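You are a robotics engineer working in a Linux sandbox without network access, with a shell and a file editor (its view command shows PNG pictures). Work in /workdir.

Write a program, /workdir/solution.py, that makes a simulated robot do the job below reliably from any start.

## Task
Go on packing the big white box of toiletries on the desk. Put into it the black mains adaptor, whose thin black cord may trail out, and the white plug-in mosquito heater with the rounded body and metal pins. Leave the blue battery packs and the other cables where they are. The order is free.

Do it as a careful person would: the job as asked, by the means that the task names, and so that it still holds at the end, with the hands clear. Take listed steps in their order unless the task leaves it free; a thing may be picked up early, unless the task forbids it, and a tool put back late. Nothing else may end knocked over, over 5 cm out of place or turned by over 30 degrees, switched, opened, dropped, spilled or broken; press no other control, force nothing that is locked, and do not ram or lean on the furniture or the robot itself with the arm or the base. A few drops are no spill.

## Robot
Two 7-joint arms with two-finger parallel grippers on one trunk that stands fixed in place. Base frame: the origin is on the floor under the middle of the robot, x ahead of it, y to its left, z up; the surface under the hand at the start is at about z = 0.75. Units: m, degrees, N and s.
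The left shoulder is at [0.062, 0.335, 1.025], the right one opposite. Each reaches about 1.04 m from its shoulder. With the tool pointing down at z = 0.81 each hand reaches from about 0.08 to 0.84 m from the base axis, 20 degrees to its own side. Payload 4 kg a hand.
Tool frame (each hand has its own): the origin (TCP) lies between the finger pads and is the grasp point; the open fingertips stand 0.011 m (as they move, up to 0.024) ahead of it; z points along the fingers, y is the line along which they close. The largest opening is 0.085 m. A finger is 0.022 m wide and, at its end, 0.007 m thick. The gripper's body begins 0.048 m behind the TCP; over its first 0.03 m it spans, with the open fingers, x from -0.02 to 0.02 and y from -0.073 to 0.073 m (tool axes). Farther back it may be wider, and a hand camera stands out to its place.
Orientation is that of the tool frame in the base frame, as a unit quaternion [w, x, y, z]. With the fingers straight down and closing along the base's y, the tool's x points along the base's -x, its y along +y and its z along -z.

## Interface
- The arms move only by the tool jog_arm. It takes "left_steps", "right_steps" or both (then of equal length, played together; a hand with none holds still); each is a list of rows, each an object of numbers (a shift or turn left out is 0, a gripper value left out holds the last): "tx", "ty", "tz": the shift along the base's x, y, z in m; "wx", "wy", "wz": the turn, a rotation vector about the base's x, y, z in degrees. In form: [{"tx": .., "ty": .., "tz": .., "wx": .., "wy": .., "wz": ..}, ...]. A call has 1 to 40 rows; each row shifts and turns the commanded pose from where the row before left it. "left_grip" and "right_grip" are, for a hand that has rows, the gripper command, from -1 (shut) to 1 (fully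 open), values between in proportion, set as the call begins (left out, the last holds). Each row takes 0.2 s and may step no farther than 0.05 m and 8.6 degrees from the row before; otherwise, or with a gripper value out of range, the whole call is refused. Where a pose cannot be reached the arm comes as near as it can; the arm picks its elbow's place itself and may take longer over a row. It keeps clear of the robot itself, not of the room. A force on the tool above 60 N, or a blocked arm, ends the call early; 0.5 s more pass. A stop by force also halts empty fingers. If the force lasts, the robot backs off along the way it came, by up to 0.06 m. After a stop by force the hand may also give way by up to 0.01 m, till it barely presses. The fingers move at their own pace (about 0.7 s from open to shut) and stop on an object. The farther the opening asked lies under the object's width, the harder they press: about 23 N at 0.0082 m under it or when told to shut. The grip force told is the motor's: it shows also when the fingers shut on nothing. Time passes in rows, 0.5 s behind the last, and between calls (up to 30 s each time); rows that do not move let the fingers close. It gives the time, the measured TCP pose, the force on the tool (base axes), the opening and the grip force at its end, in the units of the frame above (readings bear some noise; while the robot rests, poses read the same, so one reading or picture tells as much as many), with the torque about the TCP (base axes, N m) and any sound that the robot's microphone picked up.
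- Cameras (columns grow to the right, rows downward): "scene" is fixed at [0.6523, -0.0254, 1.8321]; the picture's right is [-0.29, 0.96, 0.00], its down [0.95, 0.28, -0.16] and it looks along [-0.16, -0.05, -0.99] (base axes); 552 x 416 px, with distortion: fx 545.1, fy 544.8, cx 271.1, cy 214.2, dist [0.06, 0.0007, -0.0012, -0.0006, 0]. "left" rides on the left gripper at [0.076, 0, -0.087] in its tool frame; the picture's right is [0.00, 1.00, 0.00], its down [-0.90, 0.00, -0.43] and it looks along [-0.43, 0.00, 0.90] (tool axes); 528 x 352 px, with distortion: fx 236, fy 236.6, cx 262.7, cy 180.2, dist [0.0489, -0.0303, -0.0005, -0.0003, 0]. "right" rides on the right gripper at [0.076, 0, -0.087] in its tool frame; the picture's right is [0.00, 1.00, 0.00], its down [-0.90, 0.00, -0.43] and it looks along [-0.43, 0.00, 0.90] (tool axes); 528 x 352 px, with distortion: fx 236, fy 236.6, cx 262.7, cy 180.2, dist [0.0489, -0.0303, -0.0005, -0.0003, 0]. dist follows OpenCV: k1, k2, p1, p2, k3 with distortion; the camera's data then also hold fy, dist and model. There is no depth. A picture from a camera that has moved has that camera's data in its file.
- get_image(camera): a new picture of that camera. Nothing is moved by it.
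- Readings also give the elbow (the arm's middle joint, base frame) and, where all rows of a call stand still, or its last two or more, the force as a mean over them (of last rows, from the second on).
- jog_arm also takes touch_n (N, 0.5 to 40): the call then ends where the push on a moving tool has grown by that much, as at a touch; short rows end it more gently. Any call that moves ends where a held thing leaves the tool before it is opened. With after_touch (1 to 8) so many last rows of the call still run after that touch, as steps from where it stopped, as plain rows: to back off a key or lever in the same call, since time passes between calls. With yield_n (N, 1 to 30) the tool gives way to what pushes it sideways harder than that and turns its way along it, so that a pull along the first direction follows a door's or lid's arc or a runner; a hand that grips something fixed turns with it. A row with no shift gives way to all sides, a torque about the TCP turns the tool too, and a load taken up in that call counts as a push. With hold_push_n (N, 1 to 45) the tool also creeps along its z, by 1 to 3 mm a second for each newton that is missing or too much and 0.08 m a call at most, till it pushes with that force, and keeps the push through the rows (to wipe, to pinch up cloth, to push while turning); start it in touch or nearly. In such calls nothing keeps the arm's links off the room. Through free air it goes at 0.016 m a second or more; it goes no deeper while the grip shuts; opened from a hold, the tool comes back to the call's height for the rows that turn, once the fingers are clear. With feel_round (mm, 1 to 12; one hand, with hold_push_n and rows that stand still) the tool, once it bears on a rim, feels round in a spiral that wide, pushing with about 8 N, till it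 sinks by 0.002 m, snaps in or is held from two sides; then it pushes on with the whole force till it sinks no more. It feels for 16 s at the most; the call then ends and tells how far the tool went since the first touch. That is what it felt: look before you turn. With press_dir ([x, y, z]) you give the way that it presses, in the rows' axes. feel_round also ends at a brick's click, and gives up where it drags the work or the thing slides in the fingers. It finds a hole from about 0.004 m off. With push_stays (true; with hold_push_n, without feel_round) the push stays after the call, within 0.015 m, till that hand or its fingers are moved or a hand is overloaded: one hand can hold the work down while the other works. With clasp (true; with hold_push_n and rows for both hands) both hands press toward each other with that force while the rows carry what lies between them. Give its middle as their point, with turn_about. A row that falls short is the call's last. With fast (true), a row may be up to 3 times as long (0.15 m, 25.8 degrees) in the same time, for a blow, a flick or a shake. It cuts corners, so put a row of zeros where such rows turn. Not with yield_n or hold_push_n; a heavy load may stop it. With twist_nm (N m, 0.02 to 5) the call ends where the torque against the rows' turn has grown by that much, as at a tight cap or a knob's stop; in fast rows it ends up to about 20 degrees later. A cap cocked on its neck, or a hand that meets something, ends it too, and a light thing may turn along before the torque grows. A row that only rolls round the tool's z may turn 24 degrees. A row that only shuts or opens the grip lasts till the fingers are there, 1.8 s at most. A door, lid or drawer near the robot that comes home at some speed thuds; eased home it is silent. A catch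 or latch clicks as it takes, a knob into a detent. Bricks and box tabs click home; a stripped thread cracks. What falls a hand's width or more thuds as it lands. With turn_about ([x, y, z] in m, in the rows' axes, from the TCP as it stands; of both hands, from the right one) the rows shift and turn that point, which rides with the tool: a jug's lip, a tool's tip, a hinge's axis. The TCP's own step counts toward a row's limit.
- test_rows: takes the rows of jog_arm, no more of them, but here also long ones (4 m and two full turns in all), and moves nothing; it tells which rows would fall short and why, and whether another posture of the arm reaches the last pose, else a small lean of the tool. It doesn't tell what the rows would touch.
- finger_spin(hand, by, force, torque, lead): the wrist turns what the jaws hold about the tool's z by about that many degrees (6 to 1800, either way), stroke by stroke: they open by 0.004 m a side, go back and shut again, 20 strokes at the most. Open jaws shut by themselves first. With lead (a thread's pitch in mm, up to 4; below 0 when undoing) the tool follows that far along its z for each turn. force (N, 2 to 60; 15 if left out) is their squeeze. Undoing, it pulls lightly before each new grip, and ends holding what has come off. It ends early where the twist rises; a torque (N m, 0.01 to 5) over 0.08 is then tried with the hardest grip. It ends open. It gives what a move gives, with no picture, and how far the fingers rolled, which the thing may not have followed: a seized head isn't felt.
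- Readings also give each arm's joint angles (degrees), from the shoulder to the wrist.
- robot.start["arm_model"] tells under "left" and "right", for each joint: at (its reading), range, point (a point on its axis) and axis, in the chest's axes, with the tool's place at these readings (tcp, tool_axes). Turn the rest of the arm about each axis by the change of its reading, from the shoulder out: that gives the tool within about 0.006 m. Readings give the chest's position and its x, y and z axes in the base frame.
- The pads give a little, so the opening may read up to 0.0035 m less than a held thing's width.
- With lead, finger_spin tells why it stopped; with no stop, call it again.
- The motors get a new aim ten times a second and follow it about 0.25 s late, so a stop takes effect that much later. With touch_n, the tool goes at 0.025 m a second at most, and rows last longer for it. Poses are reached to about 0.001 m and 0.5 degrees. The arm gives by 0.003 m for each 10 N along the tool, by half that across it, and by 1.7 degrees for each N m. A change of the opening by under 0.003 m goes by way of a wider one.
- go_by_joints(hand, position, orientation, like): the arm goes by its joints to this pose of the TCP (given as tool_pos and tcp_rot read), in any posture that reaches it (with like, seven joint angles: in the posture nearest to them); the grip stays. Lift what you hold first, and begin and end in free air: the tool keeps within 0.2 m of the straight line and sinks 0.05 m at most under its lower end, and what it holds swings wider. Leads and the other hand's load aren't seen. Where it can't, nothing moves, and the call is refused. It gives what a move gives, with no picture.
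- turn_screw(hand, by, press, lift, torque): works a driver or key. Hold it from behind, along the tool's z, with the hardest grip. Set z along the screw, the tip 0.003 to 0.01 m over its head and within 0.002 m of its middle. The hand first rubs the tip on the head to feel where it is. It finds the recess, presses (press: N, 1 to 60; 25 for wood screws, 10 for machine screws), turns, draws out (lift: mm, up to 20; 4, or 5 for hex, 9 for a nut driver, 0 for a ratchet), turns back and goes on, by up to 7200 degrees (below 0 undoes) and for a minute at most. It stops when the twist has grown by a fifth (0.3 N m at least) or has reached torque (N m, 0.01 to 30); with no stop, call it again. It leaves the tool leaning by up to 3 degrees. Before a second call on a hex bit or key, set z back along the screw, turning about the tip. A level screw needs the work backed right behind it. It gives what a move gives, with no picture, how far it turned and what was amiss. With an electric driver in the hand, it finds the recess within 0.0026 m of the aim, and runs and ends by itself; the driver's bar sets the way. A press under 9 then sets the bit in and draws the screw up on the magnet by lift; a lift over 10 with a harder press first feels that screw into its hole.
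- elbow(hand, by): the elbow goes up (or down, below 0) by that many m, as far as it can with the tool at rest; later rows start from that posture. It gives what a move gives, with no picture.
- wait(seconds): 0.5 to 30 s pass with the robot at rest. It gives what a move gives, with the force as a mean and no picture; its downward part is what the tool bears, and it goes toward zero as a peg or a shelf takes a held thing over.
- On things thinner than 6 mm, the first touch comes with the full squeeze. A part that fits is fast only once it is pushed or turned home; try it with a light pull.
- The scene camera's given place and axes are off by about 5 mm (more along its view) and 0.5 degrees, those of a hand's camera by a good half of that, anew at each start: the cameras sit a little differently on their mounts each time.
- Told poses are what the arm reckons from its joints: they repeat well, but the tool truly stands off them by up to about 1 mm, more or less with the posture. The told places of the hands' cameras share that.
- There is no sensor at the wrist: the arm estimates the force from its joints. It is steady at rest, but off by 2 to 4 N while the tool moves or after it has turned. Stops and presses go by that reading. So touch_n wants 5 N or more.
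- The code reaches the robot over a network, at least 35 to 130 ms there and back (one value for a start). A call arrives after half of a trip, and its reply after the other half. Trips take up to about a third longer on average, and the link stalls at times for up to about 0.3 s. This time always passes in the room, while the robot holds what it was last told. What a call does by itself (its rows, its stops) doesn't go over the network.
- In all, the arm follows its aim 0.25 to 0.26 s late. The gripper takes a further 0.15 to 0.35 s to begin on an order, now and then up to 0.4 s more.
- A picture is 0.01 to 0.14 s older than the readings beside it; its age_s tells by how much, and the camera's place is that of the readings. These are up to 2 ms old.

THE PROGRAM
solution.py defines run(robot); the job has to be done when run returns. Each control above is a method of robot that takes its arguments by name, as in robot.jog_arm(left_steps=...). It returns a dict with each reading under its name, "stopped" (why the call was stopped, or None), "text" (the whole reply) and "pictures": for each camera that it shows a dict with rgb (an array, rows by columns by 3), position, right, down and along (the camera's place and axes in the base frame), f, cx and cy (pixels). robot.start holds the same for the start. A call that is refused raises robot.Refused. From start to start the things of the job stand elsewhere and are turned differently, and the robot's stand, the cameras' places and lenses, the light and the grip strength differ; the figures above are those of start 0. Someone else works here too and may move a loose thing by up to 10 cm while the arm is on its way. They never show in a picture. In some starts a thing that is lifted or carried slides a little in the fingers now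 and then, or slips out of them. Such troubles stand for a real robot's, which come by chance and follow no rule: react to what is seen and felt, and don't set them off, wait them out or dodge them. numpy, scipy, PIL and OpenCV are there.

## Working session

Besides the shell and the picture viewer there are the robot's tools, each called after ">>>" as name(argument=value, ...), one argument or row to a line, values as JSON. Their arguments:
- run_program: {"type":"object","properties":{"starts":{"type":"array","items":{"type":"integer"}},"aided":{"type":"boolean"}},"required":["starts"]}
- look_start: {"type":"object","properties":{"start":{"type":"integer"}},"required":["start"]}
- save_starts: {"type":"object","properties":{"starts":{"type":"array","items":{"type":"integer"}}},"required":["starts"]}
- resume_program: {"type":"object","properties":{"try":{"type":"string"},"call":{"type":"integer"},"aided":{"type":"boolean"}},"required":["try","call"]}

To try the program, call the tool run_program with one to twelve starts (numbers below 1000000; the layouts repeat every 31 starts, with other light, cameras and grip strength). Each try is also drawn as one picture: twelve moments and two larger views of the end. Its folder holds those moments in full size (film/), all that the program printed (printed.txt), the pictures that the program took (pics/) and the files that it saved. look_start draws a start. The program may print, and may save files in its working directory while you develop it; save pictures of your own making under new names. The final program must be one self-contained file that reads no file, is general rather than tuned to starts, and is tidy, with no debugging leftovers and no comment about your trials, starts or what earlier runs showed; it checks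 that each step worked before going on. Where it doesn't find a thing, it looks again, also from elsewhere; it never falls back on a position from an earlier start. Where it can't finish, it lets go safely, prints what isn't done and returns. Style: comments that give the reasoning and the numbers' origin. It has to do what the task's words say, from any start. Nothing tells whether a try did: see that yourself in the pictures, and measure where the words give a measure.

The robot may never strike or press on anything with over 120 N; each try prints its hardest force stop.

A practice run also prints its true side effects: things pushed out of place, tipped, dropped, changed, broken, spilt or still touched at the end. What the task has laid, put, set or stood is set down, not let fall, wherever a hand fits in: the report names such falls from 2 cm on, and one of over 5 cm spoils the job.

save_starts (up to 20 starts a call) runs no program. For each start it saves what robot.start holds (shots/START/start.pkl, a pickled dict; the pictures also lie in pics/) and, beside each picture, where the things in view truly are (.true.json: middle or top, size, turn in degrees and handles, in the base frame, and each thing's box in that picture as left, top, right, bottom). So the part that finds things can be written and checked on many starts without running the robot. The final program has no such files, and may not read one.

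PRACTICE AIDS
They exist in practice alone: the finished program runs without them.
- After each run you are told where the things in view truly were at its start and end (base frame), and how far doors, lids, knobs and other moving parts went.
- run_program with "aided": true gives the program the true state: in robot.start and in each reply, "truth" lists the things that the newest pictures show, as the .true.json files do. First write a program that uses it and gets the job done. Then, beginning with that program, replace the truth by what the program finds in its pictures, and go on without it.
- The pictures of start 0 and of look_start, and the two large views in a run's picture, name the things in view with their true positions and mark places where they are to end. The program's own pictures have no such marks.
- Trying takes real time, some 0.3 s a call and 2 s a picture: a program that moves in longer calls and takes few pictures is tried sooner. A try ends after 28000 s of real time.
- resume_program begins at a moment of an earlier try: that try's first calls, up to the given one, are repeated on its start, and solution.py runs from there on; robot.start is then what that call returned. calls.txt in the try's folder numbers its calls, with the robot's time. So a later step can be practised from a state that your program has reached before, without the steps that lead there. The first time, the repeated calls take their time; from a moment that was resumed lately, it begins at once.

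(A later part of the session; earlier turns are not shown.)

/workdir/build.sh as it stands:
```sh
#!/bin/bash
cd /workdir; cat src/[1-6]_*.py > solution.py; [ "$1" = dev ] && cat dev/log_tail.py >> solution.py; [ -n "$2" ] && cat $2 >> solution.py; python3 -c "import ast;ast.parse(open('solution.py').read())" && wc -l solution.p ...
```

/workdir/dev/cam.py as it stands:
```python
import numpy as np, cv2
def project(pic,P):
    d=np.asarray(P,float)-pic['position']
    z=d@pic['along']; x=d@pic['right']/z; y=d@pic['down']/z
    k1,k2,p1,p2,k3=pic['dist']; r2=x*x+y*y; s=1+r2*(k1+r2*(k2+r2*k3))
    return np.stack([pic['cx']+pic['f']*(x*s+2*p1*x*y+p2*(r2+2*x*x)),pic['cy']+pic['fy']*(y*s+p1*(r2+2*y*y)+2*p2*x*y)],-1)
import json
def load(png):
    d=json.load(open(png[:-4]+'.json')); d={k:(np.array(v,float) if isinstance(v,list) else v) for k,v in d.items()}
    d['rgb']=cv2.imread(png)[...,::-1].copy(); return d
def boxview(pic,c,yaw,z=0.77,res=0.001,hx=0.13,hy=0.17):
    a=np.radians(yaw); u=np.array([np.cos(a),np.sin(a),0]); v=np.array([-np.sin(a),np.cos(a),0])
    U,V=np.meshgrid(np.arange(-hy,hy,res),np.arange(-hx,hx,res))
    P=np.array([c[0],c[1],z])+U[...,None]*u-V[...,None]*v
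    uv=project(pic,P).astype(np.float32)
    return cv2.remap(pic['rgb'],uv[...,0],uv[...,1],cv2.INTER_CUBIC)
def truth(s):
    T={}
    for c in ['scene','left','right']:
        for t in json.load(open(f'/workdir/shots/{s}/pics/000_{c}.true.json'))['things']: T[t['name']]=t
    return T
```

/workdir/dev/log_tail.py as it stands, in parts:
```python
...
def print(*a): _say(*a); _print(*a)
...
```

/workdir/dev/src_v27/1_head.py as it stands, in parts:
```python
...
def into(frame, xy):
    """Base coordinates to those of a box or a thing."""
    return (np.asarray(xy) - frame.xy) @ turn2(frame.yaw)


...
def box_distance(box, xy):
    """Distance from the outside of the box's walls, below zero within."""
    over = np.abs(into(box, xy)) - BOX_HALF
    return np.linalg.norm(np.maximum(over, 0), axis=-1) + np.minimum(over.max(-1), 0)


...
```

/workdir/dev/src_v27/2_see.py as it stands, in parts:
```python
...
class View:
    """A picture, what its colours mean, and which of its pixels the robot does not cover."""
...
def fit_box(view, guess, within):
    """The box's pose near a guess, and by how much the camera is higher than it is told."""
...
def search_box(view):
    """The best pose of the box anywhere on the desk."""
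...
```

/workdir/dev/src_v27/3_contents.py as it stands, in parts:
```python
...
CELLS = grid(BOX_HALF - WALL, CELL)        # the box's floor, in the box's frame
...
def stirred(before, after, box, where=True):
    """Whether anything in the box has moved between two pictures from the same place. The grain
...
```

```bash
cd /workdir && ./build.sh && md5sum solution.py && grep -c "dev logging" solution.py; grep -v "stirred\|pic " runs/038_start119751/log.txt | cut -c1-170
```

```text
1196 solution.py
b33655b53ba6a4b92114717ec6ebab36  solution.py
0
 * box Box([ 0.647 -0.081] 142.1 s=0.05) False
 * box Box([ 0.644  -0.0775] 143.0 s=0.05) False
 * box Box([ 0.5735 -0.129 ] 174.3 s=0.74) True
 * box Box([ 0.558  -0.1465] 180.2 s=0.52) True
    126.9 r  9 glide<approach<travel                  [ 0.4062 -0.1472  0.9402] y-89 p25 w0.0708 g0 F[0.0, -3.0, 2.7] 
 * box Box([ 0.5465 -0.164 ] 186.1 s=0.32) False
 * box Box([ 0.553 -0.164] 186.1 s=0.22) False
 * box Box([ 0.543 -0.173] 12.8 s=0.67) True
    133.8 r 28 sink<draw_box_toward<leave_in_order    [ 0.3964 -0.2067  0.8694] y-78 p25 w0.0708 g0 F[-0.7, -1.6, 1.0] 
    135.6 r  1 set_opening<draw_box_toward<leave_in_order [ 0.3961 -0.2068  0.8694] y-76 p25 w0.0033 g28 F[-1.6, -0.6, 1.4] 
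    150.2 r 66 draw_box_toward<leave_in_order<_run    [ 0.6528 -0.0017  0.8696] y-150 p25 w0.0033 g29 F[0.4, 2.2, 1.3] 
    151.4 r  1 set_opening<let_go<draw_box_toward     [ 0.6533 -0.002   0.8695] y-151 p25 w0.0147 g0 F[0.6, 2.8, -0.8] 
    153.0 r  5 glide<rise<let_go                      [ 0.6534 -0.0034  0.9398] y-151 p25 w0.0147 g0 F[1.0, 2.6, -0.4] 
    156.0 r 12 glide<approach<travel                  [ 0.5399 -0.4396  1.1008] y-130 p35 w0.0147 g0 F[1.6, 2.5, 0.9] 
 * box Box([ 0.5505 -0.1585] 193.9 s=0.09) False
 * box Box([ 0.548  -0.1575] 197.2 s=0.10) False
 * box Box([ 0.6345 -0.1515] 133.9 s=0.71) True
    163.0 r 14 glide<approach<travel                  [ 0.5517 -0.2298  0.9397] y-226 p-0 w0.0708 g0 F[-0.3, 1.8, -0.5] 
 * box Box([ 0.6245 -0.1485] 139.8 s=0.87) True
    167.0 r 16 sink<draw_box_toward<leave_in_order    [ 0.5508 -0.2358  0.8688] y-220 p-0 w0.0708 g0 F[0.4, 0.6, -0.8] 
    168.6 r  1 set_opening<draw_box_toward<leave_in_order [ 0.5509 -0.2351  0.8693] y-219 p0 w0.0033 g29 F[-1.3, 1.4, -0.1] 
    175.2 r 30 draw_box_toward<leave_in_order<_run    [ 0.6712 -0.1486  0.8696] y-259 p-0 w0.0033 g29 F[-2.4, -2.9, 1.2] 
    176.4 r  1 set_opening<let_go<draw_box_toward     [ 0.6713 -0.1486  0.8696] y-260 p-0 w0.0147 g0 F[0.1, -2.5, 0.8] 
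    178.2 r  5 glide<rise<let_go                      [ 0.6713 -0.149   0.9397] y-260 p-0 w0.0147 g0 F[1.9, -2.1, -0.4] 
    182.7 r 18 glide<approach<travel                  [ 0.5401 -0.4399  1.0998] y-130 p35 w0.0147 g0 F[2.1, 0.2, 1.4] 
 * box Box([ 0.632  -0.1475] 144.5 s=0.07) False
 * box Box([ 0.6315 -0.1495] 144.9 s=0.06) False
 * box Box([ 0.7535 -0.111 ] 111.2 s=0.88) True
 * box Box([ 0.7475 -0.109 ] 113.3 s=0.89) True
 * box Box([ 0.745 -0.109] 113.9 s=0.88) True
 * box Box([ 0.743  -0.1065] 114.7 s=0.89) True
 * box Box([ 0.7425 -0.1035] 114.9 s=0.90) True
 * box Box([ 0.7415 -0.104 ] 115.1 s=0.88) True
 * box Box([ 0.7355 -0.1   ] 118.3 s=0.89) True
 * box Box([ 0.7295 -0.102 ] 120.0 s=0.88) True
 * box Box([ 0.723  -0.1015] 121.9 s=0.88) True
 * box Box([ 0.7215 -0.102 ] 122.3 s=0.89) True
 * box Box([ 0.7215 -0.102 ] 122.5 s=0.90) True
    216.5 r 10 glide<approach<travel                  [ 0.8029 -0.2305  0.9392] y-147 p25 w0.0704 g0 F[2.8, 0.7, 0.6] 
 * box Box([ 0.7235 -0.096 ] 122.7 s=0.96) True
    220.5 r 16 sink<draw_box_toward<leave_in_order    [ 0.8051 -0.2237  0.8712] y-147 p25 w0.0704 g0 F[-1.3, 0.1, 0.8] 
    222.3 r  1 set_opening<draw_box_toward<leave_in_order [ 0.8055 -0.2243  0.8718] y-148 p25 w0.0029 g28 F[-0.5, -0.8, 0.5] 
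    225.1 r 11 draw_box_toward<leave_in_order<_run    [ 0.8127 -0.2734  0.8707] y-169 p25 w0.0033 g28 F[0.7, 4.0, 1.1] 
    226.2 r  1 set_opening<let_go<draw_box_toward     [ 0.8132 -0.2743  0.8698] y-169 p25 w0.0147 g0 F[-0.1, 0.7, 0.1] 
    227.9 r  5 glide<rise<let_go                      [ 0.8128 -0.2737  0.9401] y-169 p25 w0.0147 g0 F[-0.4, 1.9, -1.1] 
    230.3 r  9 glide<approach<travel                  [ 0.5399 -0.4401  1.0996] y-130 p35 w0.0147 g0 F[1.1, 0.7, 1.3] 
 * box Box([ 0.732  -0.1145] 124.2 s=0.10) False
 * box Box([ 0.7425 -0.115 ] 118.3 s=0.13) False
 * box Box([ 0.77   -0.1225] 104.6 s=0.88) True
 * box Box([ 0.7655 -0.1205] 106.1 s=0.87) True
 * box Box([ 0.7665 -0.119 ] 106.3 s=0.89) True
 * box Box([ 0.7705 -0.1215] 104.6 s=0.89) True
 * box Box([ 0.7725 -0.124 ] 103.7 s=0.87) True
 * box Box([ 0.7715 -0.1235] 104.1 s=0.87) True
 * box Box([ 0.772 -0.124] 103.9 s=0.86) True
 * box Box([ 0.772 -0.124] 103.9 s=0.86) True
Box(xy=array([ 0.772, -0.124]), yaw=np.float64(103.90000000000002), score=np.float64(0.8644192695617676)) Box(xy=array([ 0.784, -0.126]), yaw=101, score=1)
```

View /workdir/runs/038_start119751/film.png

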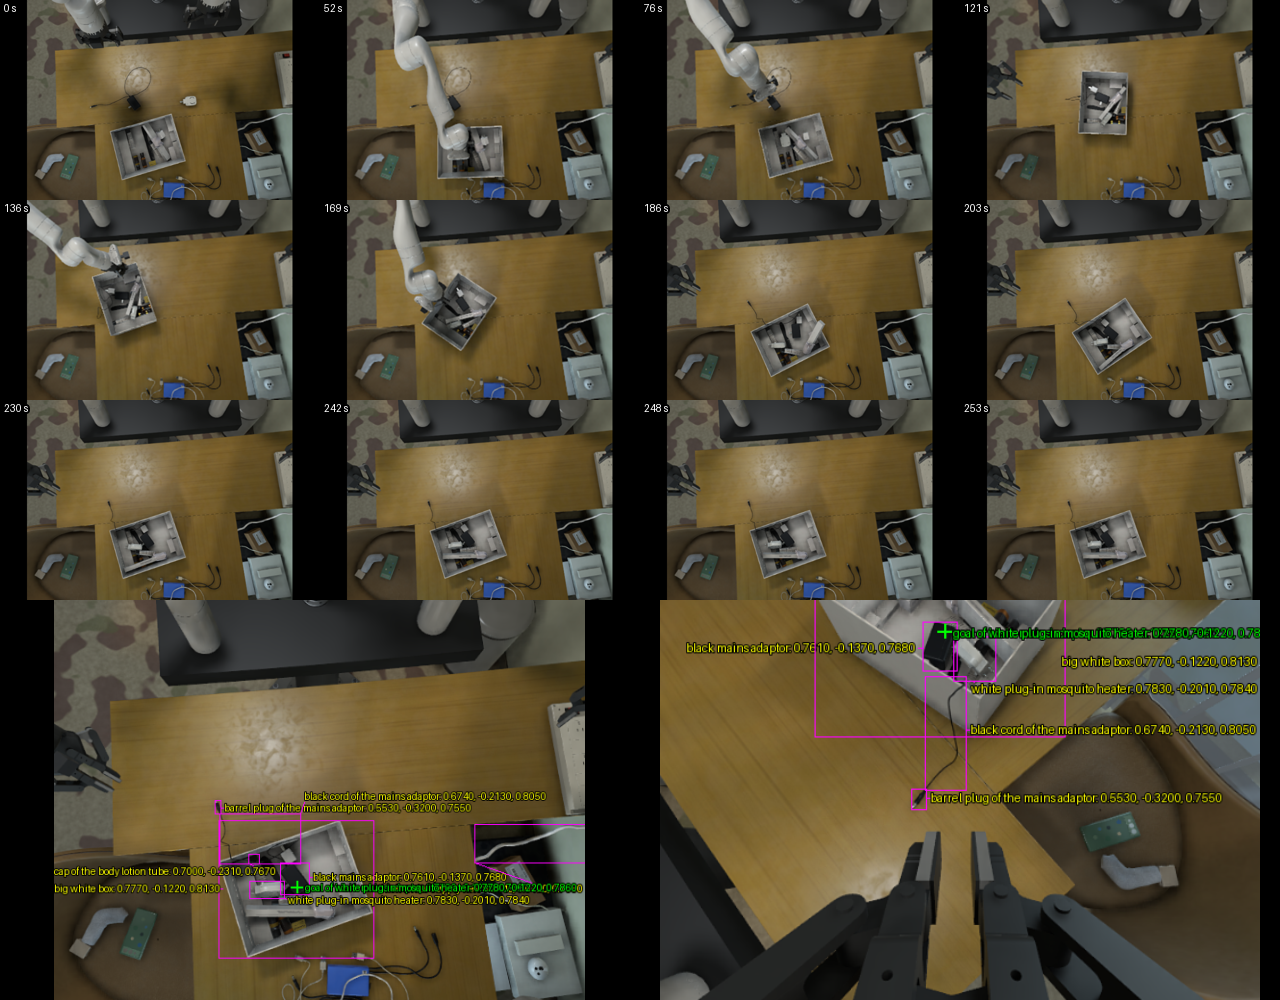

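```bash
cd /workdir && cp solution.py dev/solution_v28.py && diff dev/solution_v27.py solution.py; python3 - <<'E'
import glob,re,random
used={int(re.search(r'start(\d+)',d).group(1)) for d in glob.glob('runs/*_start*')}|{440464}
random.seed(39)
out=[]
while len(out)<12:
    s=random.randrange(100000,999999)
    if s not in used and s%31!=30 and (len(out)>=2 or s%31==29): out.append(s)
print(out,[s%31 for s in out])
E
```

```text
742c742,743
<             steps = {hand + "_steps": (own + [STILL] * count)[first:min(first + 40, count)] for hand, own in rows.items()}
---
>             last = min(first + 40, count)
>             steps = {hand + "_steps": (own + [STILL] * count)[first:last] for hand, own in rows.items()}
834a836,841
> def rim_pose(box, facing, turn, pitch):
>     """The fingers astride the middle of the wall that faces that way in the box's frame."""
>     xy = out_of(box, turn2(facing)[:, 0] * BOX_HALF)
>     return Pose(at_height(xy, RIM_Z - 0.005), box.yaw + facing + turn, pitch)
> 
> 
840c847
<         self.home = None    # the pose that the box belongs in
---
>         self.track = []     # every sighting of the box: (time, pose)
859c866
<             self.box = self.home = box
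---
>             self.box = box
862,863c869
<         if apart(box, self.box) > 0.9:    # so far at one go, it is somebody else's doing, and stays
<             self.home = box
---
>         self.track.append((self.arms.readings["time_s"], box))
867a874,884
>     def home(self):
>         """The pose that the box belongs in. A leap from rest to rest is somebody else's doing, and
>         stays; a box that the pouch walks over the desk also creeps before or after. The cameras
>         disagree by up to 0.018, so what is under 0.4 apart counts as at rest."""
>         home = self.track[0][1]
>         for i, (then, box) in enumerate(self.track[1:]):
>             before, after = self.track[i][1], [pose for time, pose in self.track[i + 1:] if time < then + 20]
>             if apart(before, box) > 0.9 and apart(home, before) < 0.4 and all(apart(box, pose) < 0.4 for pose in after):
>                 home = box
>         return home
> 
972c989,990
<         self.arms.jog({hand: self.arms.rows(hand, [(goal, 0.005)])}, hold_push_n=LIGHT_TOUCH, press_dir=[0.0, 0.0, -1.0])
---
>         rows = self.arms.rows(hand, [(goal, 0.005)])
>         self.arms.jog({hand: rows}, hold_push_n=LIGHT_TOUCH, press_dir=[0.0, 0.0, -1.0])
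1109a1128,1129
>             if apart(self.home(), self.box) > 2:    # it is not to get to the desk's edge or the battery packs
>                 break
1115c1135
<     def draw_box_to(self, goal):
---
>     def draw_box_toward(self, home):
1117a1138,1139
>         share = 60 / max(abs(home.yaw - self.box.yaw), 60)    # after a quarter turn its ends could be mistaken
>         goal = Box(*(now + share * (then - now) for now, then in zip(self.box, home)))
1119,1122c1141,1142
<         for hand, facing, turn, pitch in product(SIDE, (0, 90, 180, 270), (-90, 90), (0, 25)):
<             normal = turn2(facing)[:, 0]
<             take, give = (Pose(at_height(out_of(box, normal * BOX_HALF), RIM_Z - 0.005), box.yaw + facing + turn, pitch)
<                           for box in (self.box, goal))
---
>         for hand, *way in product(SIDE, (0, 90, 180, 270), (-90, 90), (0, 25)):
>             take, give = rim_pose(self.box, *way), rim_pose(goal, *way)
1124,1126c1144,1145
<             swing = abs(own_yaw(hand, give.yaw) - own_yaw(hand, take.yaw))
<             if effort < 1 and swing < 90:
<                 ways.append((0.02 * effort - abs(into(self.box, goal.xy) @ normal), hand, take, give))
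---
>             if effort < 1 and abs(own_yaw(hand, give.yaw) - own_yaw(hand, take.yaw)) < 90:
>                 ways.append((0.02 * effort - abs(into(self.box, goal.xy) @ turn2(way[0])[:, 0]), hand, way))
1128,1130c1147,1151
<             raise Setback("no hand gets at the box's rim")
<         _, hand, take, give = min(ways, key=lambda way: way[0])
<         self.arms.travel(hand, raised(take, CARRY_Z), 0.045)
---
>             raise Setback("the box is out of its place, and no hand gets at its rim")
>         _, hand, way = min(ways)
>         self.arms.travel(hand, raised(rim_pose(self.box, *way), CARRY_Z), 0.07)
>         self.check_box(self.arms.look(hand))    # it may have crept on meanwhile
>         take, give = rim_pose(self.box, *way), rim_pose(goal, *way)
1139,1142c1160,1163
<         home, still = self.home, self.comes_to_rest(48)
<         for looks in (12, 4, 2):    # ever less time for it to wander off again
<             if apart(home, self.box) > 0.8:
<                 self.draw_box_to(home)
---
>         still = self.comes_to_rest(48)
>         for looks in (24, 12, 8, 4, 2):    # ever less time for it to wander off again
>             if apart(self.home(), self.box) > 0.8:
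>                 self.draw_box_toward(self.home())
1144c1165
<         if apart(home, self.box) > 1:
---
>         if apart(self.home(), self.box) > 1:
1145a1167,1168
>         if apart(self.track[0][1], self.box) > 1:
>             print("The box seems to have been moved by someone else, and is left there.")
[372277, 105584, 777181, 937732, 367057, 809581, 473390, 844900, 286959, 954264, 128425, 408286] [29, 29, 11, 13, 17, 16, 20, 26, 23, 22, 23, 16]
```

>>> run_program(
  starts=[372277,105584,777181,937732,367057,809581,473390,844900,286959,954264,128425,408286],
)

```text
start 372277: the simulator could not run this start; take another

start 105584: the program ran to its end; ended at 147 s after 85 calls; force stops 0; side effects: brush carton was pushed out of place; cap pouch was pushed out of place; picture: runs/039_start105584/film.png
truly, at the start (base frame, m): black mains adaptor middle [0.564, -0.194, 0.765], turned -92.0 degrees; big white box middle [0.789, -0.123, 0.812], turned -79.0 degrees; white plug-in mosquito heater middle [0.58, 0.108, 0.764], turned -90.0 degrees; black cord of the mains adaptor middle [0.474, -0.197, 0.756]; barrel plug of the mains adaptor middle [0.562, -0.403, 0.754], turned -169.0 degrees; cap of the body lotion tube middle [0.71, -0.224, 0.767], turned -78.0 degrees
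truly, at the end (base frame, m): black mains adaptor middle [0.844, -0.068, 0.78], turned 36.0 degrees; big white box middle [0.789, -0.123, 0.812], turned -79.0 degrees; white plug-in mosquito heater middle [0.828, -0.2, 0.786], turned -164.0 degrees; cap of the body lotion tube middle [0.71, -0.224, 0.767], turned -78.0 degrees; thick white supply flex middle [0.714, 0.612, 0.738]
The mosquito heater lies in the box.
The mains adaptor lies in the box.

start 777181: the program ran to its end; ended at 134 s after 69 calls; force stops 0; side effects: none; picture: runs/039_start777181/film.png
truly, at the start (base frame, m): black mains adaptor middle [0.564, -0.144, 0.765], turned -92.0 degrees; big white box middle [0.753, 0.053, 0.812], turned -91.0 degrees; white plug-in mosquito heater middle [0.58, 0.158, 0.764], turned -90.0 degrees; black cord of the mains adaptor middle [0.474, -0.147, 0.756]; barrel plug of the mains adaptor middle [0.562, -0.353, 0.754], turned -169.0 degrees; cap of the body lotion tube middle [0.655, -0.031, 0.767], turned -89.0 degrees
truly, at the end (base frame, m): black mains adaptor middle [0.784, 0.106, 0.791], turned -90.0 degrees; big white box middle [0.753, 0.053, 0.812], turned -91.0 degrees; white plug-in mosquito heater middle [0.733, -0.034, 0.78], turned 87.0 degrees; black cord of the mains adaptor middle [0.676, 0.126, 0.824]; white carton of cotton pads middle [0.684, 0.187, 0.762], turned -91.0 degrees
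The mosquito heater lies in the box.
The mains adaptor lies in the box.

start 937732: the program ran to its end; ended at 115 s after 60 calls; force stops 0; side effects: none; picture: runs/039_start937732/film.png
truly, at the start (base frame, m): black mains adaptor middle [0.564, -0.144, 0.765], turned -92.0 degrees; big white box middle [0.772, 0.002, 0.812], turned 78.0 degrees; white plug-in mosquito heater middle [0.58, 0.158, 0.764], turned -90.0 degrees
truly, at the end (base frame, m): black mains adaptor middle [0.835, 0.048, 0.778], turned -132.0 degrees; big white box middle [0.772, 0.002, 0.812], turned 78.0 degrees; white plug-in mosquito heater middle [0.8, -0.063, 0.786], turned 94.0 degrees
The mosquito heater lies in the box.
The mains adaptor lies in the box.

start 367057: the program ran to its end; ended at 130 s after 72 calls; force stops 0; side effects: none; picture: runs/039_start367057/film.png
truly, at the start (base frame, m): black mains adaptor middle [0.564, -0.144, 0.765], turned -92.0 degrees; big white box middle [0.781, -0.028, 0.812], turned 73.0 degrees; white plug-in mosquito heater middle [0.58, 0.158, 0.764], turned -90.0 degrees; black cord of the mains adaptor middle [0.474, -0.147, 0.756]
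truly, at the end (base frame, m): black mains adaptor middle [0.752, -0.083, 0.789], turned -167.0 degrees; big white box middle [0.781, -0.028, 0.812], turned 73.0 degrees; white plug-in mosquito heater middle [0.812, -0.133, 0.783], turned -76.0 degrees; red switch of the socket block middle [0.38, 0.705, 0.778], turned to -12.0 degrees (shut -12.0, open 12.0)
truly, parts that move: red switch of the socket block turns from -12 (shut) to 12 (open) degrees: -12 at the start, -12 to -12 on the way, -12 at the end
The mosquito heater lies in the box.
The mains adaptor lies in the box.

start 809581: the simulator could not run this start; take another

start 473390: the program ran to its end; ended at 180 s after 107 calls; force stops 0; side effects: none; picture: runs/039_start473390/film.png
truly, at the start (base frame, m): black mains adaptor middle [0.564, -0.194, 0.765], turned -92.0 degrees; big white box middle [0.772, -0.012, 0.812], turned -93.0 degrees; white plug-in mosquito heater middle [0.58, 0.108, 0.764], turned -90.0 degrees; white carton of cotton pads middle [0.708, 0.125, 0.762], turned -93.0 degrees; cap of the body lotion tube middle [0.671, -0.091, 0.767], turned -92.0 degrees; black cord of the mains adaptor middle [0.474, -0.197, 0.756]; cap of the shampoo tube middle [0.759, 0.022, 0.767], turned -93.0 degrees
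truly, at the end (base frame, m): black mains adaptor middle [0.839, 0.068, 0.793], turned -119.0 degrees; big white box middle [0.772, -0.012, 0.812], turned -93.0 degrees; white plug-in mosquito heater middle [0.753, 0.024, 0.788], turned 86.0 degrees; red switch of the socket block middle [0.38, 0.655, 0.778], turned to -12.0 degrees (shut -12.0, open 12.0); thick white supply flex middle [0.714, 0.612, 0.738]
truly, parts that move: red switch of the socket block turns from -12 (shut) to 12 (open) degrees: -12 at the start, -12 to -12 on the way, -12 at the end
The mosquito heater lies in the box.
The mains adaptor lies in the box.

start 844900: the program ran to its end; ended at 180 s after 109 calls; force stops 0; side effects: none; picture: runs/039_start844900/film.png
truly, at the start (base frame, m): black mains adaptor middle [0.514, -0.144, 0.765], turned -92.0 degrees; big white box middle [0.748, 0.0, 0.812], turned 96.0 degrees; white plug-in mosquito heater middle [0.53, 0.158, 0.764], turned -90.0 degrees; black cord of the mains adaptor middle [0.424, -0.147, 0.756]; cap of the toner bottle middle [0.64, 0.07, 0.765], turned -84.0 degrees; barrel plug of the mains adaptor middle [0.512, -0.353, 0.754], turned -169.0 degrees; brown bottle of hair oil middle [0.669, 0.048, 0.765], turned 97.0 degrees; brown bottle of toner middle [0.672, 0.073, 0.765], turned -84.0 degrees
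truly, at the end (base frame, m): black mains adaptor middle [0.804, -0.056, 0.79], turned 2.0 degrees; big white box middle [0.748, 0.0, 0.812], turned 96.0 degrees; white plug-in mosquito heater middle [0.732, -0.085, 0.789], turned -175.0 degrees; thick white supply flex middle [0.664, 0.662, 0.738]
The mosquito heater lies in the box.
The mains adaptor lies in the box.

start 286959: the program ran to its end; ended at 122 s after 65 calls; force stops 0; side effects: none; picture: runs/039_start286959/film.png
truly, at the start (base frame, m): black mains adaptor middle [0.514, -0.144, 0.765], turned -92.0 degrees; big white box middle [0.723, -0.031, 0.812], turned -84.0 degrees; white plug-in mosquito heater middle [0.53, 0.158, 0.764], turned -90.0 degrees; black cord of the mains adaptor middle [0.424, -0.147, 0.756]
truly, at the end (base frame, m): black mains adaptor middle [0.779, -0.051, 0.775], turned -51.0 degrees; big white box middle [0.723, -0.031, 0.812], turned -84.0 degrees; white plug-in mosquito heater middle [0.803, -0.127, 0.787], turned -41.0 degrees; barrel plug of the mains adaptor middle [0.597, -0.125, 0.842], turned 175.0 degrees; thick white supply flex middle [0.664, 0.662, 0.738]
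The mosquito heater lies in the box.
The mains adaptor lies in the box.

start 954264: the program ran to its end; ended at 130 s after 74 calls; force stops 0; side effects: none; picture: runs/039_start954264/film.png
truly, at the start (base frame, m): black mains adaptor middle [0.514, -0.144, 0.765], turned -92.0 degrees; big white box middle [0.737, 0.014, 0.812], turned 92.0 degrees; white plug-in mosquito heater middle [0.53, 0.158, 0.764], turned -90.0 degrees; black cord of the mains adaptor middle [0.424, -0.147, 0.756]; cap of the toner bottle middle [0.635, 0.092, 0.765], turned -88.0 degrees; barrel plug of the mains adaptor middle [0.512, -0.353, 0.754], turned -169.0 degrees; white carton of cotton buds middle [0.666, -0.09, 0.765], turned 93.0 degrees; white carton of thread middle [0.675, -0.122, 0.762], turned 92.0 degrees; brown bottle of hair oil middle [0.662, 0.058, 0.766], turned 91.0 degrees; brown bottle of toner middle [0.667, 0.093, 0.765], turned -88.0 degrees; small yellow pack of plasters middle [0.639, 0.016, 0.759], turned 93.0 degrees; cap of the hair oil bottle middle [0.695, 0.059, 0.766], turned 91.0 degrees
truly, at the end (base frame, m): black mains adaptor middle [0.789, -0.004, 0.78], turned 35.0 degrees; big white box middle [0.737, 0.014, 0.812], turned 92.0 degrees; white plug-in mosquito heater middle [0.711, -0.076, 0.789], turned -180.0 degrees; thick white supply flex middle [0.664, 0.662, 0.738]
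The mosquito heater lies in the box.
The mains adaptor lies in the box.

start 128425: the program ran to its end; ended at 181 s after 107 calls; force stops 0; side effects: none; picture: runs/039_start128425/film.png
truly, at the start (base frame, m): black mains adaptor middle [0.514, -0.144, 0.765], turned -92.0 degrees; big white box middle [0.723, -0.031, 0.812], turned -84.0 degrees; white plug-in mosquito heater middle [0.53, 0.158, 0.764], turned -90.0 degrees; black cord of the mains adaptor middle [0.424, -0.147, 0.756]; cap of the body lotion tube middle [0.635, -0.124, 0.767], turned -83.0 degrees; barrel plug of the mains adaptor middle [0.512, -0.353, 0.754], turned -169.0 degrees; white tube of body lotion middle [0.688, -0.118, 0.76], turned -83.0 degrees
truly, at the end (base frame, m): black mains adaptor middle [0.76, 0.037, 0.79], turned 0.0 degrees; big white box middle [0.75, -0.02, 0.816], turned -90.0 degrees; white plug-in mosquito heater middle [0.83, -0.117, 0.788], turned -43.0 degrees; thick white supply flex middle [0.664, 0.662, 0.738]; barrel plug of the mains adaptor middle [0.624, -0.086, 0.836], turned 122.0 degrees
The mosquito heater lies in the box.
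The mains adaptor lies in the box.

start 408286: the simulator could not run this start; take another
```

```bash
cd /workdir && md5sum solution.py dev/solution_v28.py && cat runs/039_start105584/calls.txt | tr '\n' ';' && python3 dev/track.py runs/039_start105584 && cp dev/a.png dev/b.png && python3 dev/triple2.py runs/039_* && echo ok
```

```text
b33655b53ba6a4b92114717ec6ebab36  solution.py
b33655b53ba6a4b92114717ec6ebab36  dev/solution_v28.py
1 5.5 s jog_arm;2 5.7 s get_image;3 5.8 s get_image;4 9.2 s jog_arm;5 9.3 s get_image;6 10.6 s jog_arm;7 10.7 s get_image;8 11.9 s jog_arm;9 12.1 s get_image;10 13.3 s jog_arm;11 13.4 s get_image;12 25.8 s jog_arm;13 25.9 s test_rows;14 29.5 s jog_arm;15 29.6 s get_image;16 29.8 s get_image;17 35.9 s jog_arm;18 36.0 s get_image;19 38.8 s jog_arm;20 40.7 s jog_arm;21 42.9 s jog_arm;22 43.0 s test_rows;23 47.0 s jog_arm;24 47.2 s get_image;25 53.3 s jog_arm;26 55.7 s jog_arm;27 56.9 s jog_arm;28 58.9 s jog_arm;29 60.8 s jog_arm;30 60.9 s get_image;31 62.3 s jog_arm;32 62.4 s get_image;33 63.7 s jog_arm;34 63.8 s get_image;35 65.2 s jog_arm;36 65.3 s get_image;37 69.3 s jog_arm;38 69.5 s get_image;39 72.8 s jog_arm;40 72.9 s test_rows;41 75.1 s jog_arm;42 75.2 s get_image;43 80.9 s jog_arm;44 81.0 s get_image;45 84.0 s jog_arm;46 85.9 s jog_arm;47 88.1 s jog_arm;48 88.2 s test_rows;49 90.6 s jog_arm;50 90.7 s get_image;51 97.0 s jog_arm;52 99.8 s jog_arm;53 101.5 s jog_arm;54 103.5 s jog_arm;55 106.8 s jog_arm;56 106.9 s get_image;57 107.1 s get_image;58 109.7 s wait;59 109.8 s get_image;60 112.6 s wait;61 112.7 s get_image;62 115.4 s wait;63 115.5 s get_image;64 118.2 s wait;65 118.3 s get_image;66 121.0 s wait;67 121.1 s get_image;68 123.8 s wait;69 124.0 s get_image;70 126.7 s wait;71 126.8 s get_image;72 129.5 s wait;73 129.6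 s get_image;74 132.3 s wait;75 132.4 s get_image;76 135.1 s wait;77 135.2 s get_image;78 137.9 s wait;79 138.1 s get_image;80 140.8 s wait;81 140.9 s get_image;82 143.6 s wait;83 143.7 s get_image;84 146.4 s wait;85 146.5 s get_image;000_scene.json 0 s [ 0.796 -0.113] 100.6 0.81 step 0.00
003_left.json 5.7 not seen
004_scene.json 6 s [ 0.796 -0.113] 100.8 0.83 step 0.01
006_right.json 9 s [ 0.792 -0.12 ] 100.6 0.82 step 0.15
008_right.json 11 s [ 0.793 -0.119] 100.6 0.77 step 0.03
011_right.json 12 s [ 0.791 -0.118] 100.6 0.77 step 0.04
013_right.json 13 s [ 0.792 -0.119] 100.8 0.86 step 0.03
018_right.json 29.6 not seen
019_scene.json 30 s [ 0.796 -0.113] 100.8 0.8 step 0.14
022_right.json 36.0 not seen
029_right.json 47 s [ 0.791 -0.119] 100.6 0.89 step 0.16
037_right.json 61 s [ 0.792 -0.12 ] 100.8 0.81 step 0.04
039_right.json 62 s [ 0.792 -0.119] 100.6 0.78 step 0.03
041_right.json 64 s [ 0.792 -0.118] 100.8 0.77 step 0.02
044_right.json 65 s [ 0.792 -0.12 ] 100.6 0.85 step 0.04
046_right.json 70 s [ 0.786 -0.12 ] 100.1 0.53 step 0.10
051_right.json 75 s [ 0.786 -0.122] 100.7 0.53 step 0.05
054_right.json 81.0 not seen
061_right.json 91 s [ 0.792 -0.119] 100.9 0.85 step 0.15
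069_scene.json 107 s [ 0.796 -0.113] 100.7 0.86 step 0.14
070_scene.json 107 s [ 0.796 -0.113] 100.7 0.87 step 0.00
072_scene.json 110 s [ 0.796 -0.113] 100.7 0.85 step 0.00
074_scene.json 113 s [ 0.796 -0.113] 100.7 0.86 step 0.00
076_scene.json 116 s [ 0.796 -0.113] 100.7 0.86 step 0.00
078_scene.json 118 s [ 0.796 -0.113] 100.7 0.86 step 0.00
080_scene.json 121 s [ 0.796 -0.113] 100.7 0.87 step 0.00
082_scene.json 124 s [ 0.796 -0.112] 100.7 0.84 step 0.01
084_scene.json 127 s [ 0.796 -0.112] 100.7 0.86 step 0.00
086_scene.json 130 s [ 0.796 -0.112] 100.7 0.84 step 0.00
088_scene.json 132 s [ 0.796 -0.114] 100.9 0.72 step 0.02
090_scene.json 135 s [ 0.796 -0.113] 100.7 0.84 step 0.01
092_scene.json 138 s [ 0.796 -0.113] 100.7 0.83 step 0.00
094_scene.json 141 s [ 0.796 -0.113] 100.7 0.84 step 0.00
096_scene.json 144 s [ 0.796 -0.113] 100.7 0.84 step 0.00
098_scene.json 146 s [ 0.796 -0.113] 100.7 0.84 step 0.00
ok
```

View /workdir/runs/039_start105584/film.png

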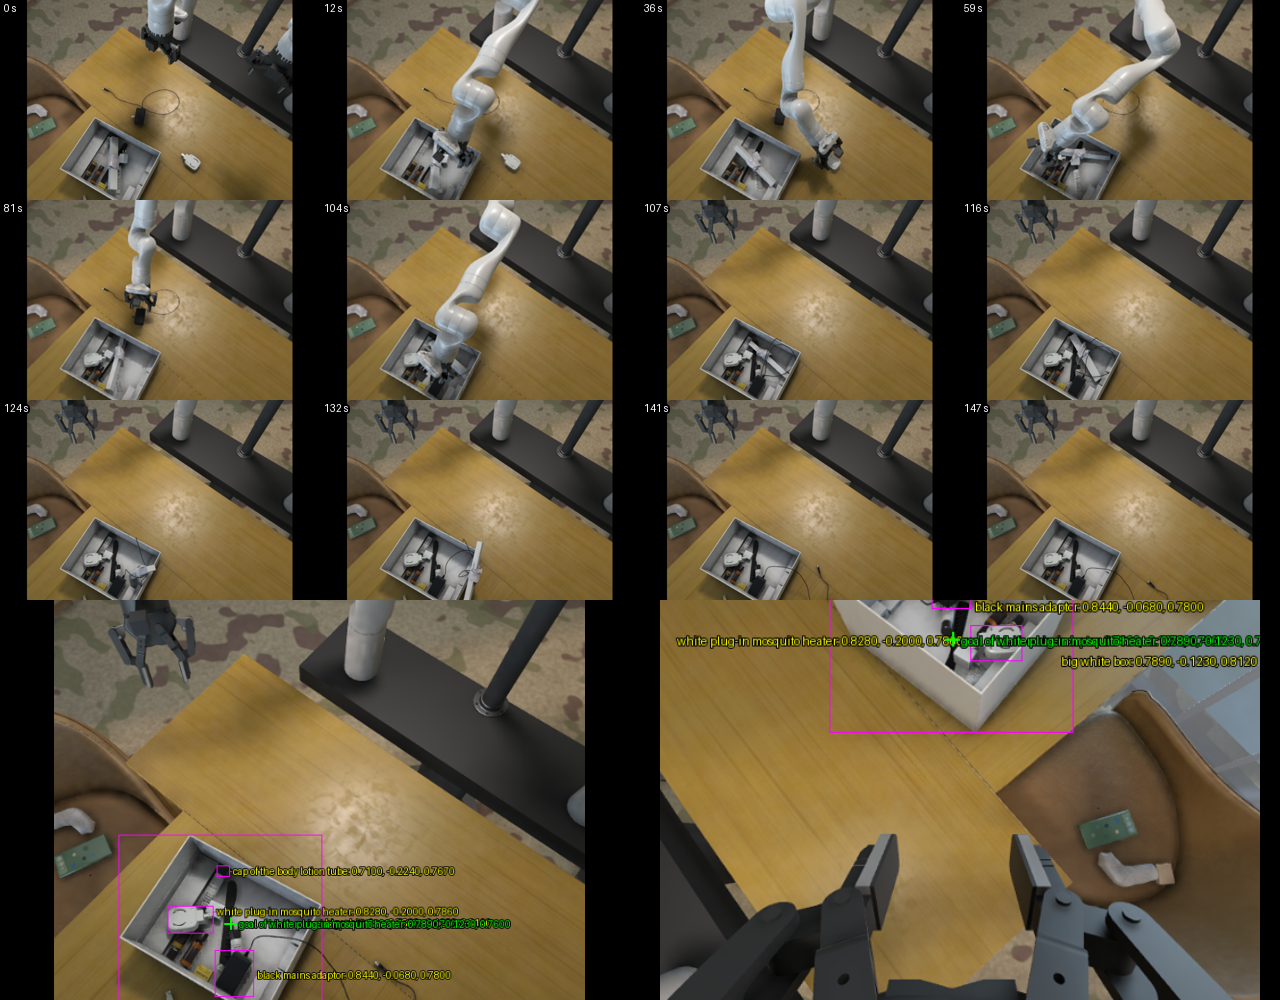

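View /workdir/dev/b.png

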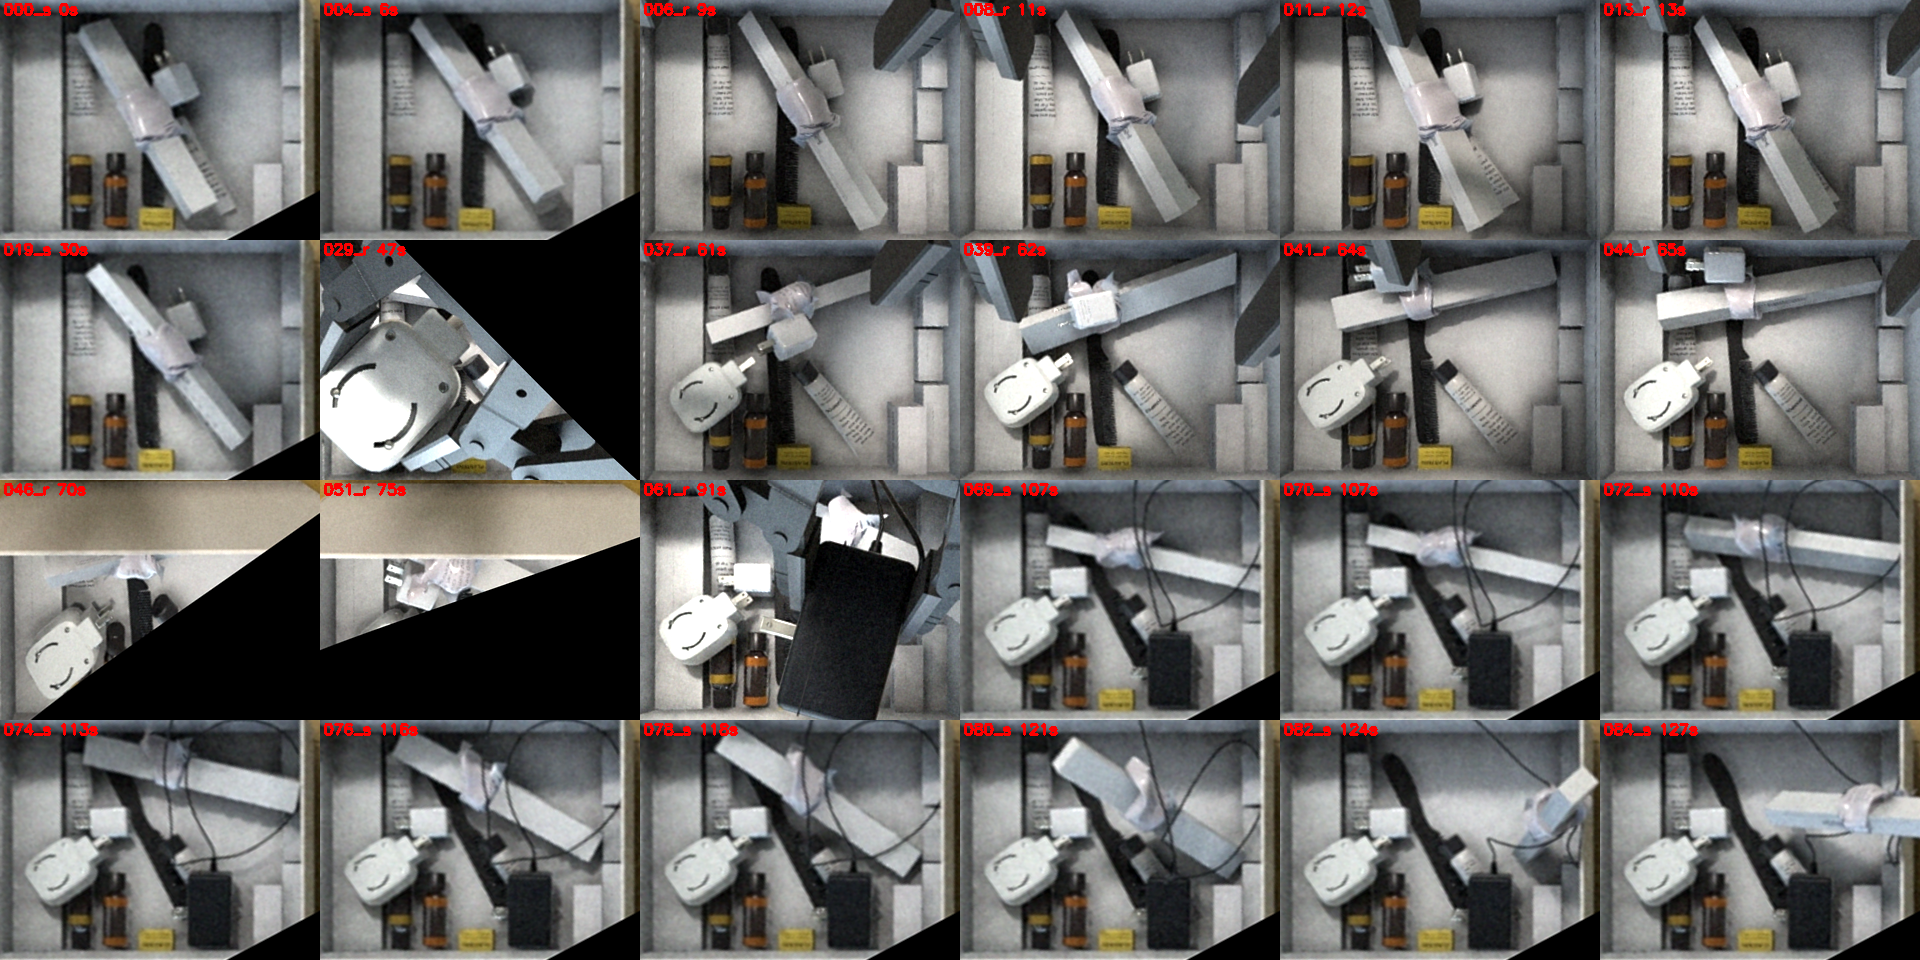

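View /workdir/dev/a.png

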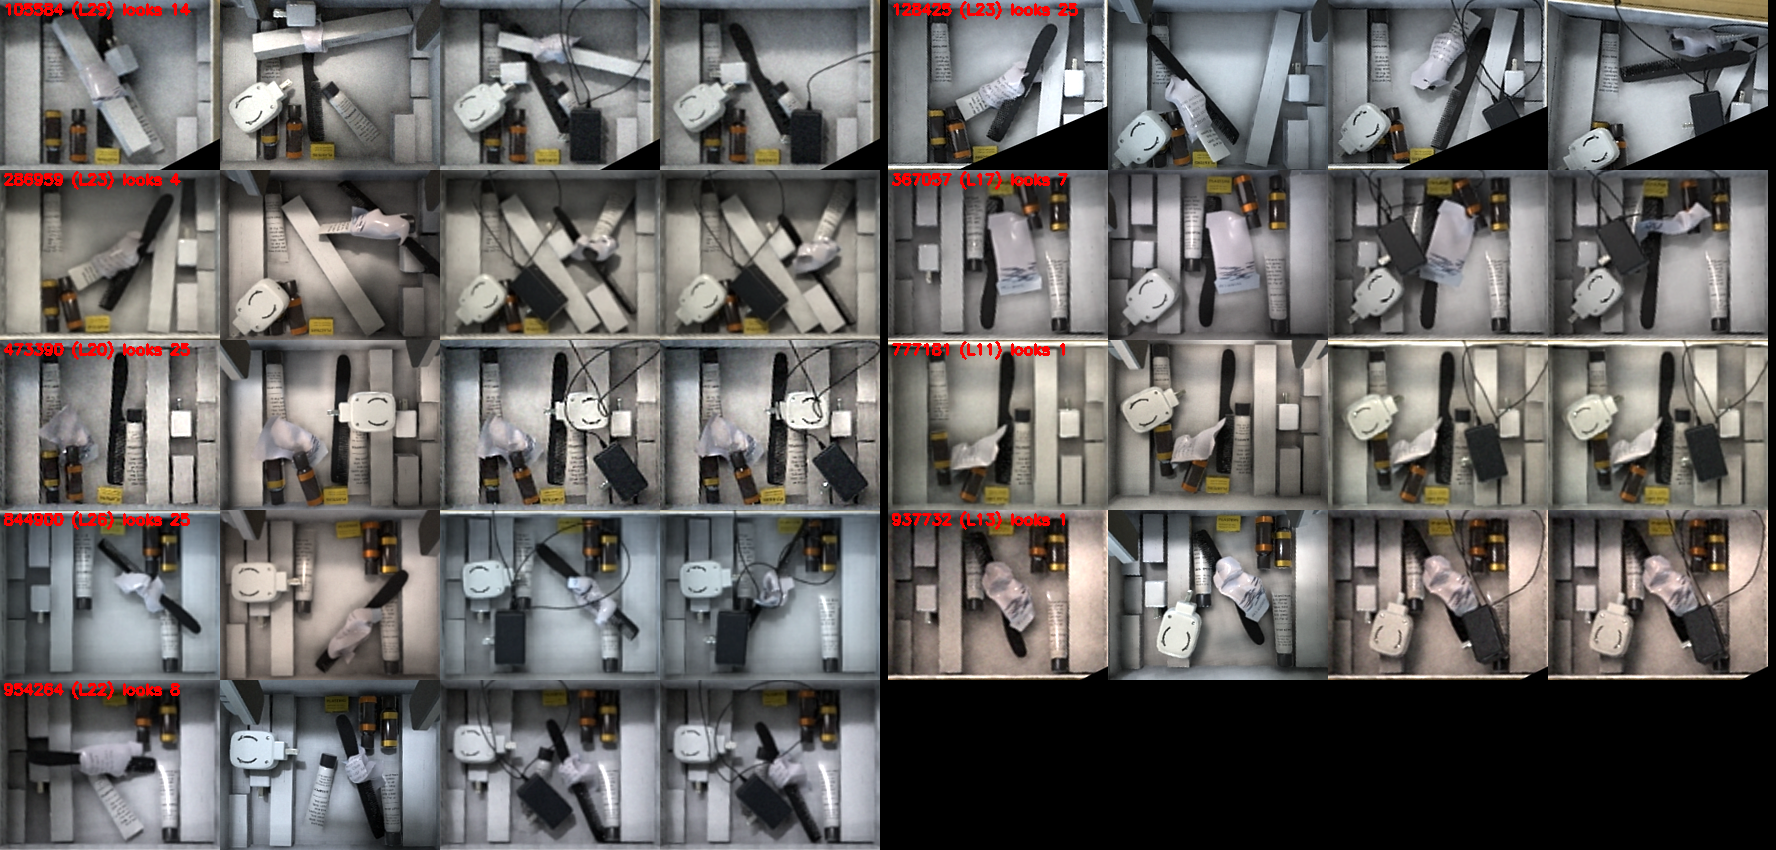

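```bash
cd /workdir && cat > dev/twait.py <<'E'
# per look of the final watch: . all still, o something else moves, X the packed things' cells change
import sys,glob,json,re; sys.path.insert(0,'/workdir')
import numpy as np,cv2, solution as S
from multiprocessing import Pool
far={h+k:v for h in ('left','right') for k,v in (('_tool_pos',[0,0,9.]),('_tcp_rot',[0,0,1.,0]),('_width',0.08),('_elbow',[0,0,9.]))}
def load(f):
    p=json.load(open(f)); p={k:(np.array(v) if isinstance(v,list) else v) for k,v in p.items()}
    p['rgb']=cv2.imread(f[:-4]+'png')[...,::-1].copy(); return p
def one(r):
    calls=[l.split() for l in open(r+'/calls.txt')]
    fs=[f for f in sorted(glob.glob(r+'/pics/*.json')) if not f.split('/')[-1].startswith('000')]
    gi=[i for i,c in enumerate(calls) if c[3]=='get_image']
    if len(gi)!=len(fs): return r,None
    idx=[k for k,i in enumerate(gi) if calls[i-1][3]=='wait' and 'scene' in fs[k]]
    if len(idx)<4: return r,len(idx)
    box=S.search_box(S.View('x',load(fs[idx[0]-1]),far)); packed=np.zeros(S.CELLS.shape[:2],bool)
    for f in fs[:idx[0]]:
        if 'scene' in f: continue
        p=load(f); y=p['right']; z=-0.43*p['down']+0.90*p['along']; z/=np.linalg.norm(z); x=np.cross(y,z)
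        tcp=p['position']-0.076*x+0.087*z
        if abs(tcp[2]-S.CARRY_Z)<0.008 and S.box_distance(box,tcp[:2])<-0.01:
            packed|=np.linalg.norm(S.CELLS-S.into(box,tcp[:2]),axis=-1)<0.04
    out=''; before=S.View('x',load(fs[idx[0]-1]),far)
    for k in idx:
        v=S.View('x',load(fs[k]),far); b=S.fit_box(v,box,0.015)[0]
        if b.score>0.45: box=b
        out+='X' if S.stirred(before,v,box,packed) else 'o' if S.stirred(before,v,box) else '.'
        before=v
    return r,out
runs=[r for r in sorted(glob.glob('runs/0[23]*_start*')) if int(r[5:8])>=26 and int(r[5:8])!=38]
with Pool(4) as P: res=P.map(one,runs)
for r,o in res:
    if isinstance(o,str): print(r[5:],'L%-2d'%(int(re.search(r'start(\d+)',r).group(1))%31),o)
print('short',sum(isinstance(o,int) for r,o in res),'skipped',sum(o is None for r,o in res),'all',len(res))
E
timeout 550 python3 dev/twait.py
```

```text
027_start4991 L0  XXXXXXXXXoXXXXXXXXXXXXXXXXXXXXXXXoXXXXXXXXXXXXXXXXoXoXXXXoo.X
027_start5014 L23 oooXXXXXXXXXXXXXXXXXXXXooXoooXXXXXXXXXXXoXXXoXoooooooooooooo
027_start5016 L25 XXXXXXXXXXXXXXXXXXXXXXXXXXXXXXXXXXXXXXXXXXXXXXXXXXXXXXXXXXXX
027_start5019 L28 XXXXXXXXXXXXXXXXXXXXXooXXXXXXXXooXXXXoXXXooooXoXXXXXXXXXXooo
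029_start334924 L0  XXXXXXXoXXXXooo.
029_start603805 L18 XooooooooooooooXXoooooo.
029_start671388 L21 oXooooooo.
029_start720519 L17 ooXo.
030_start260753 L12 XXXXXXXXXXXXXXXXXoooXXXXXXXXXooooXXXoXXXXXXXX
030_start289445 L29 oooooXXXXXXXXoo.
030_start634844 L26 XXXXXXXooooXXXXXXXXXXXXXXXXXXXXXXXXXXXXXXXXXX
030_start925186 L22 ooooooooooooooooooXXXoooXoooXoXoXoXXXXXXXXXXX
031_start117542 L21 XXXXXXXXXXXXXXXXXXXXXXXXXXXXXXXXXXXXXXXXXXXXXXXX
031_start578039 L13 oXXXoXXXXXXXXXXXXXXXXXooXXXXXXX
031_start707938 L22 oXXXXXXXXXXXoXXXXXXXoXXoXXXXoXXXXooo
031_start764253 L10 oooXoooooo.
031_start906082 L14 oXXXoo.
033_start275904 L4  ooooooXXXXXXXoooX.
033_start294269 L17 XXXXXXXXXXXXXXXXXXXXXXXXoo.X
033_start499060 L22 oooooooo.
033_start561113 L13 XXXXXXXoooXoXo.
033_start781628 L25 oooooooooooXXoooXoXXooooo
033_start878592 L21 XXXooooXXo.
033_start917752 L28 oXXXXo.
034_start122684 L17 oooXXoXXXX.
034_start284318 L17 ooXXXXXXXXXXXXXoXXooXXXoo
034_start626421 L4  XXXXXXXoooXXoXoXoXoooooXoXooXXooo
035_start578305 L0  XXXoXooooXXoooXXXXooXXXXXXoo.
036_start276678 L3  oooooooooooooooooooooooXoooooooooo
036_start663321 L14 XXXXoXXX.
036_start815806 L10 XXo.
036_start874163 L25 oooooooXooooooooooooooooo
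037_start119751 L29 XXXXXXXXXXXXXXXXXXXXXoXXXXXXXoXXXXXXXXXXXXXoo
037_start196052 L8  oXXo.
037_start871402 L23 XXXoXXXXXXXXXXXXoX.
037_start883083 L17 XXXXoX.
039_start105584 L29 XXXXXXXXXoooo.
039_start128425 L23 oXXXXooXXXXXXooooooooXXoX
039_start286959 L23 ooo.
039_start367057 L17 oXoooo.
039_start473390 L20 oooXooXoooXoooooooooooooo
039_start844900 L26 XoooXXXXoXXoXXXXoXoXoXoXX
039_start954264 L22 XoXooXo.
short 69 skipped 3 all 115
```

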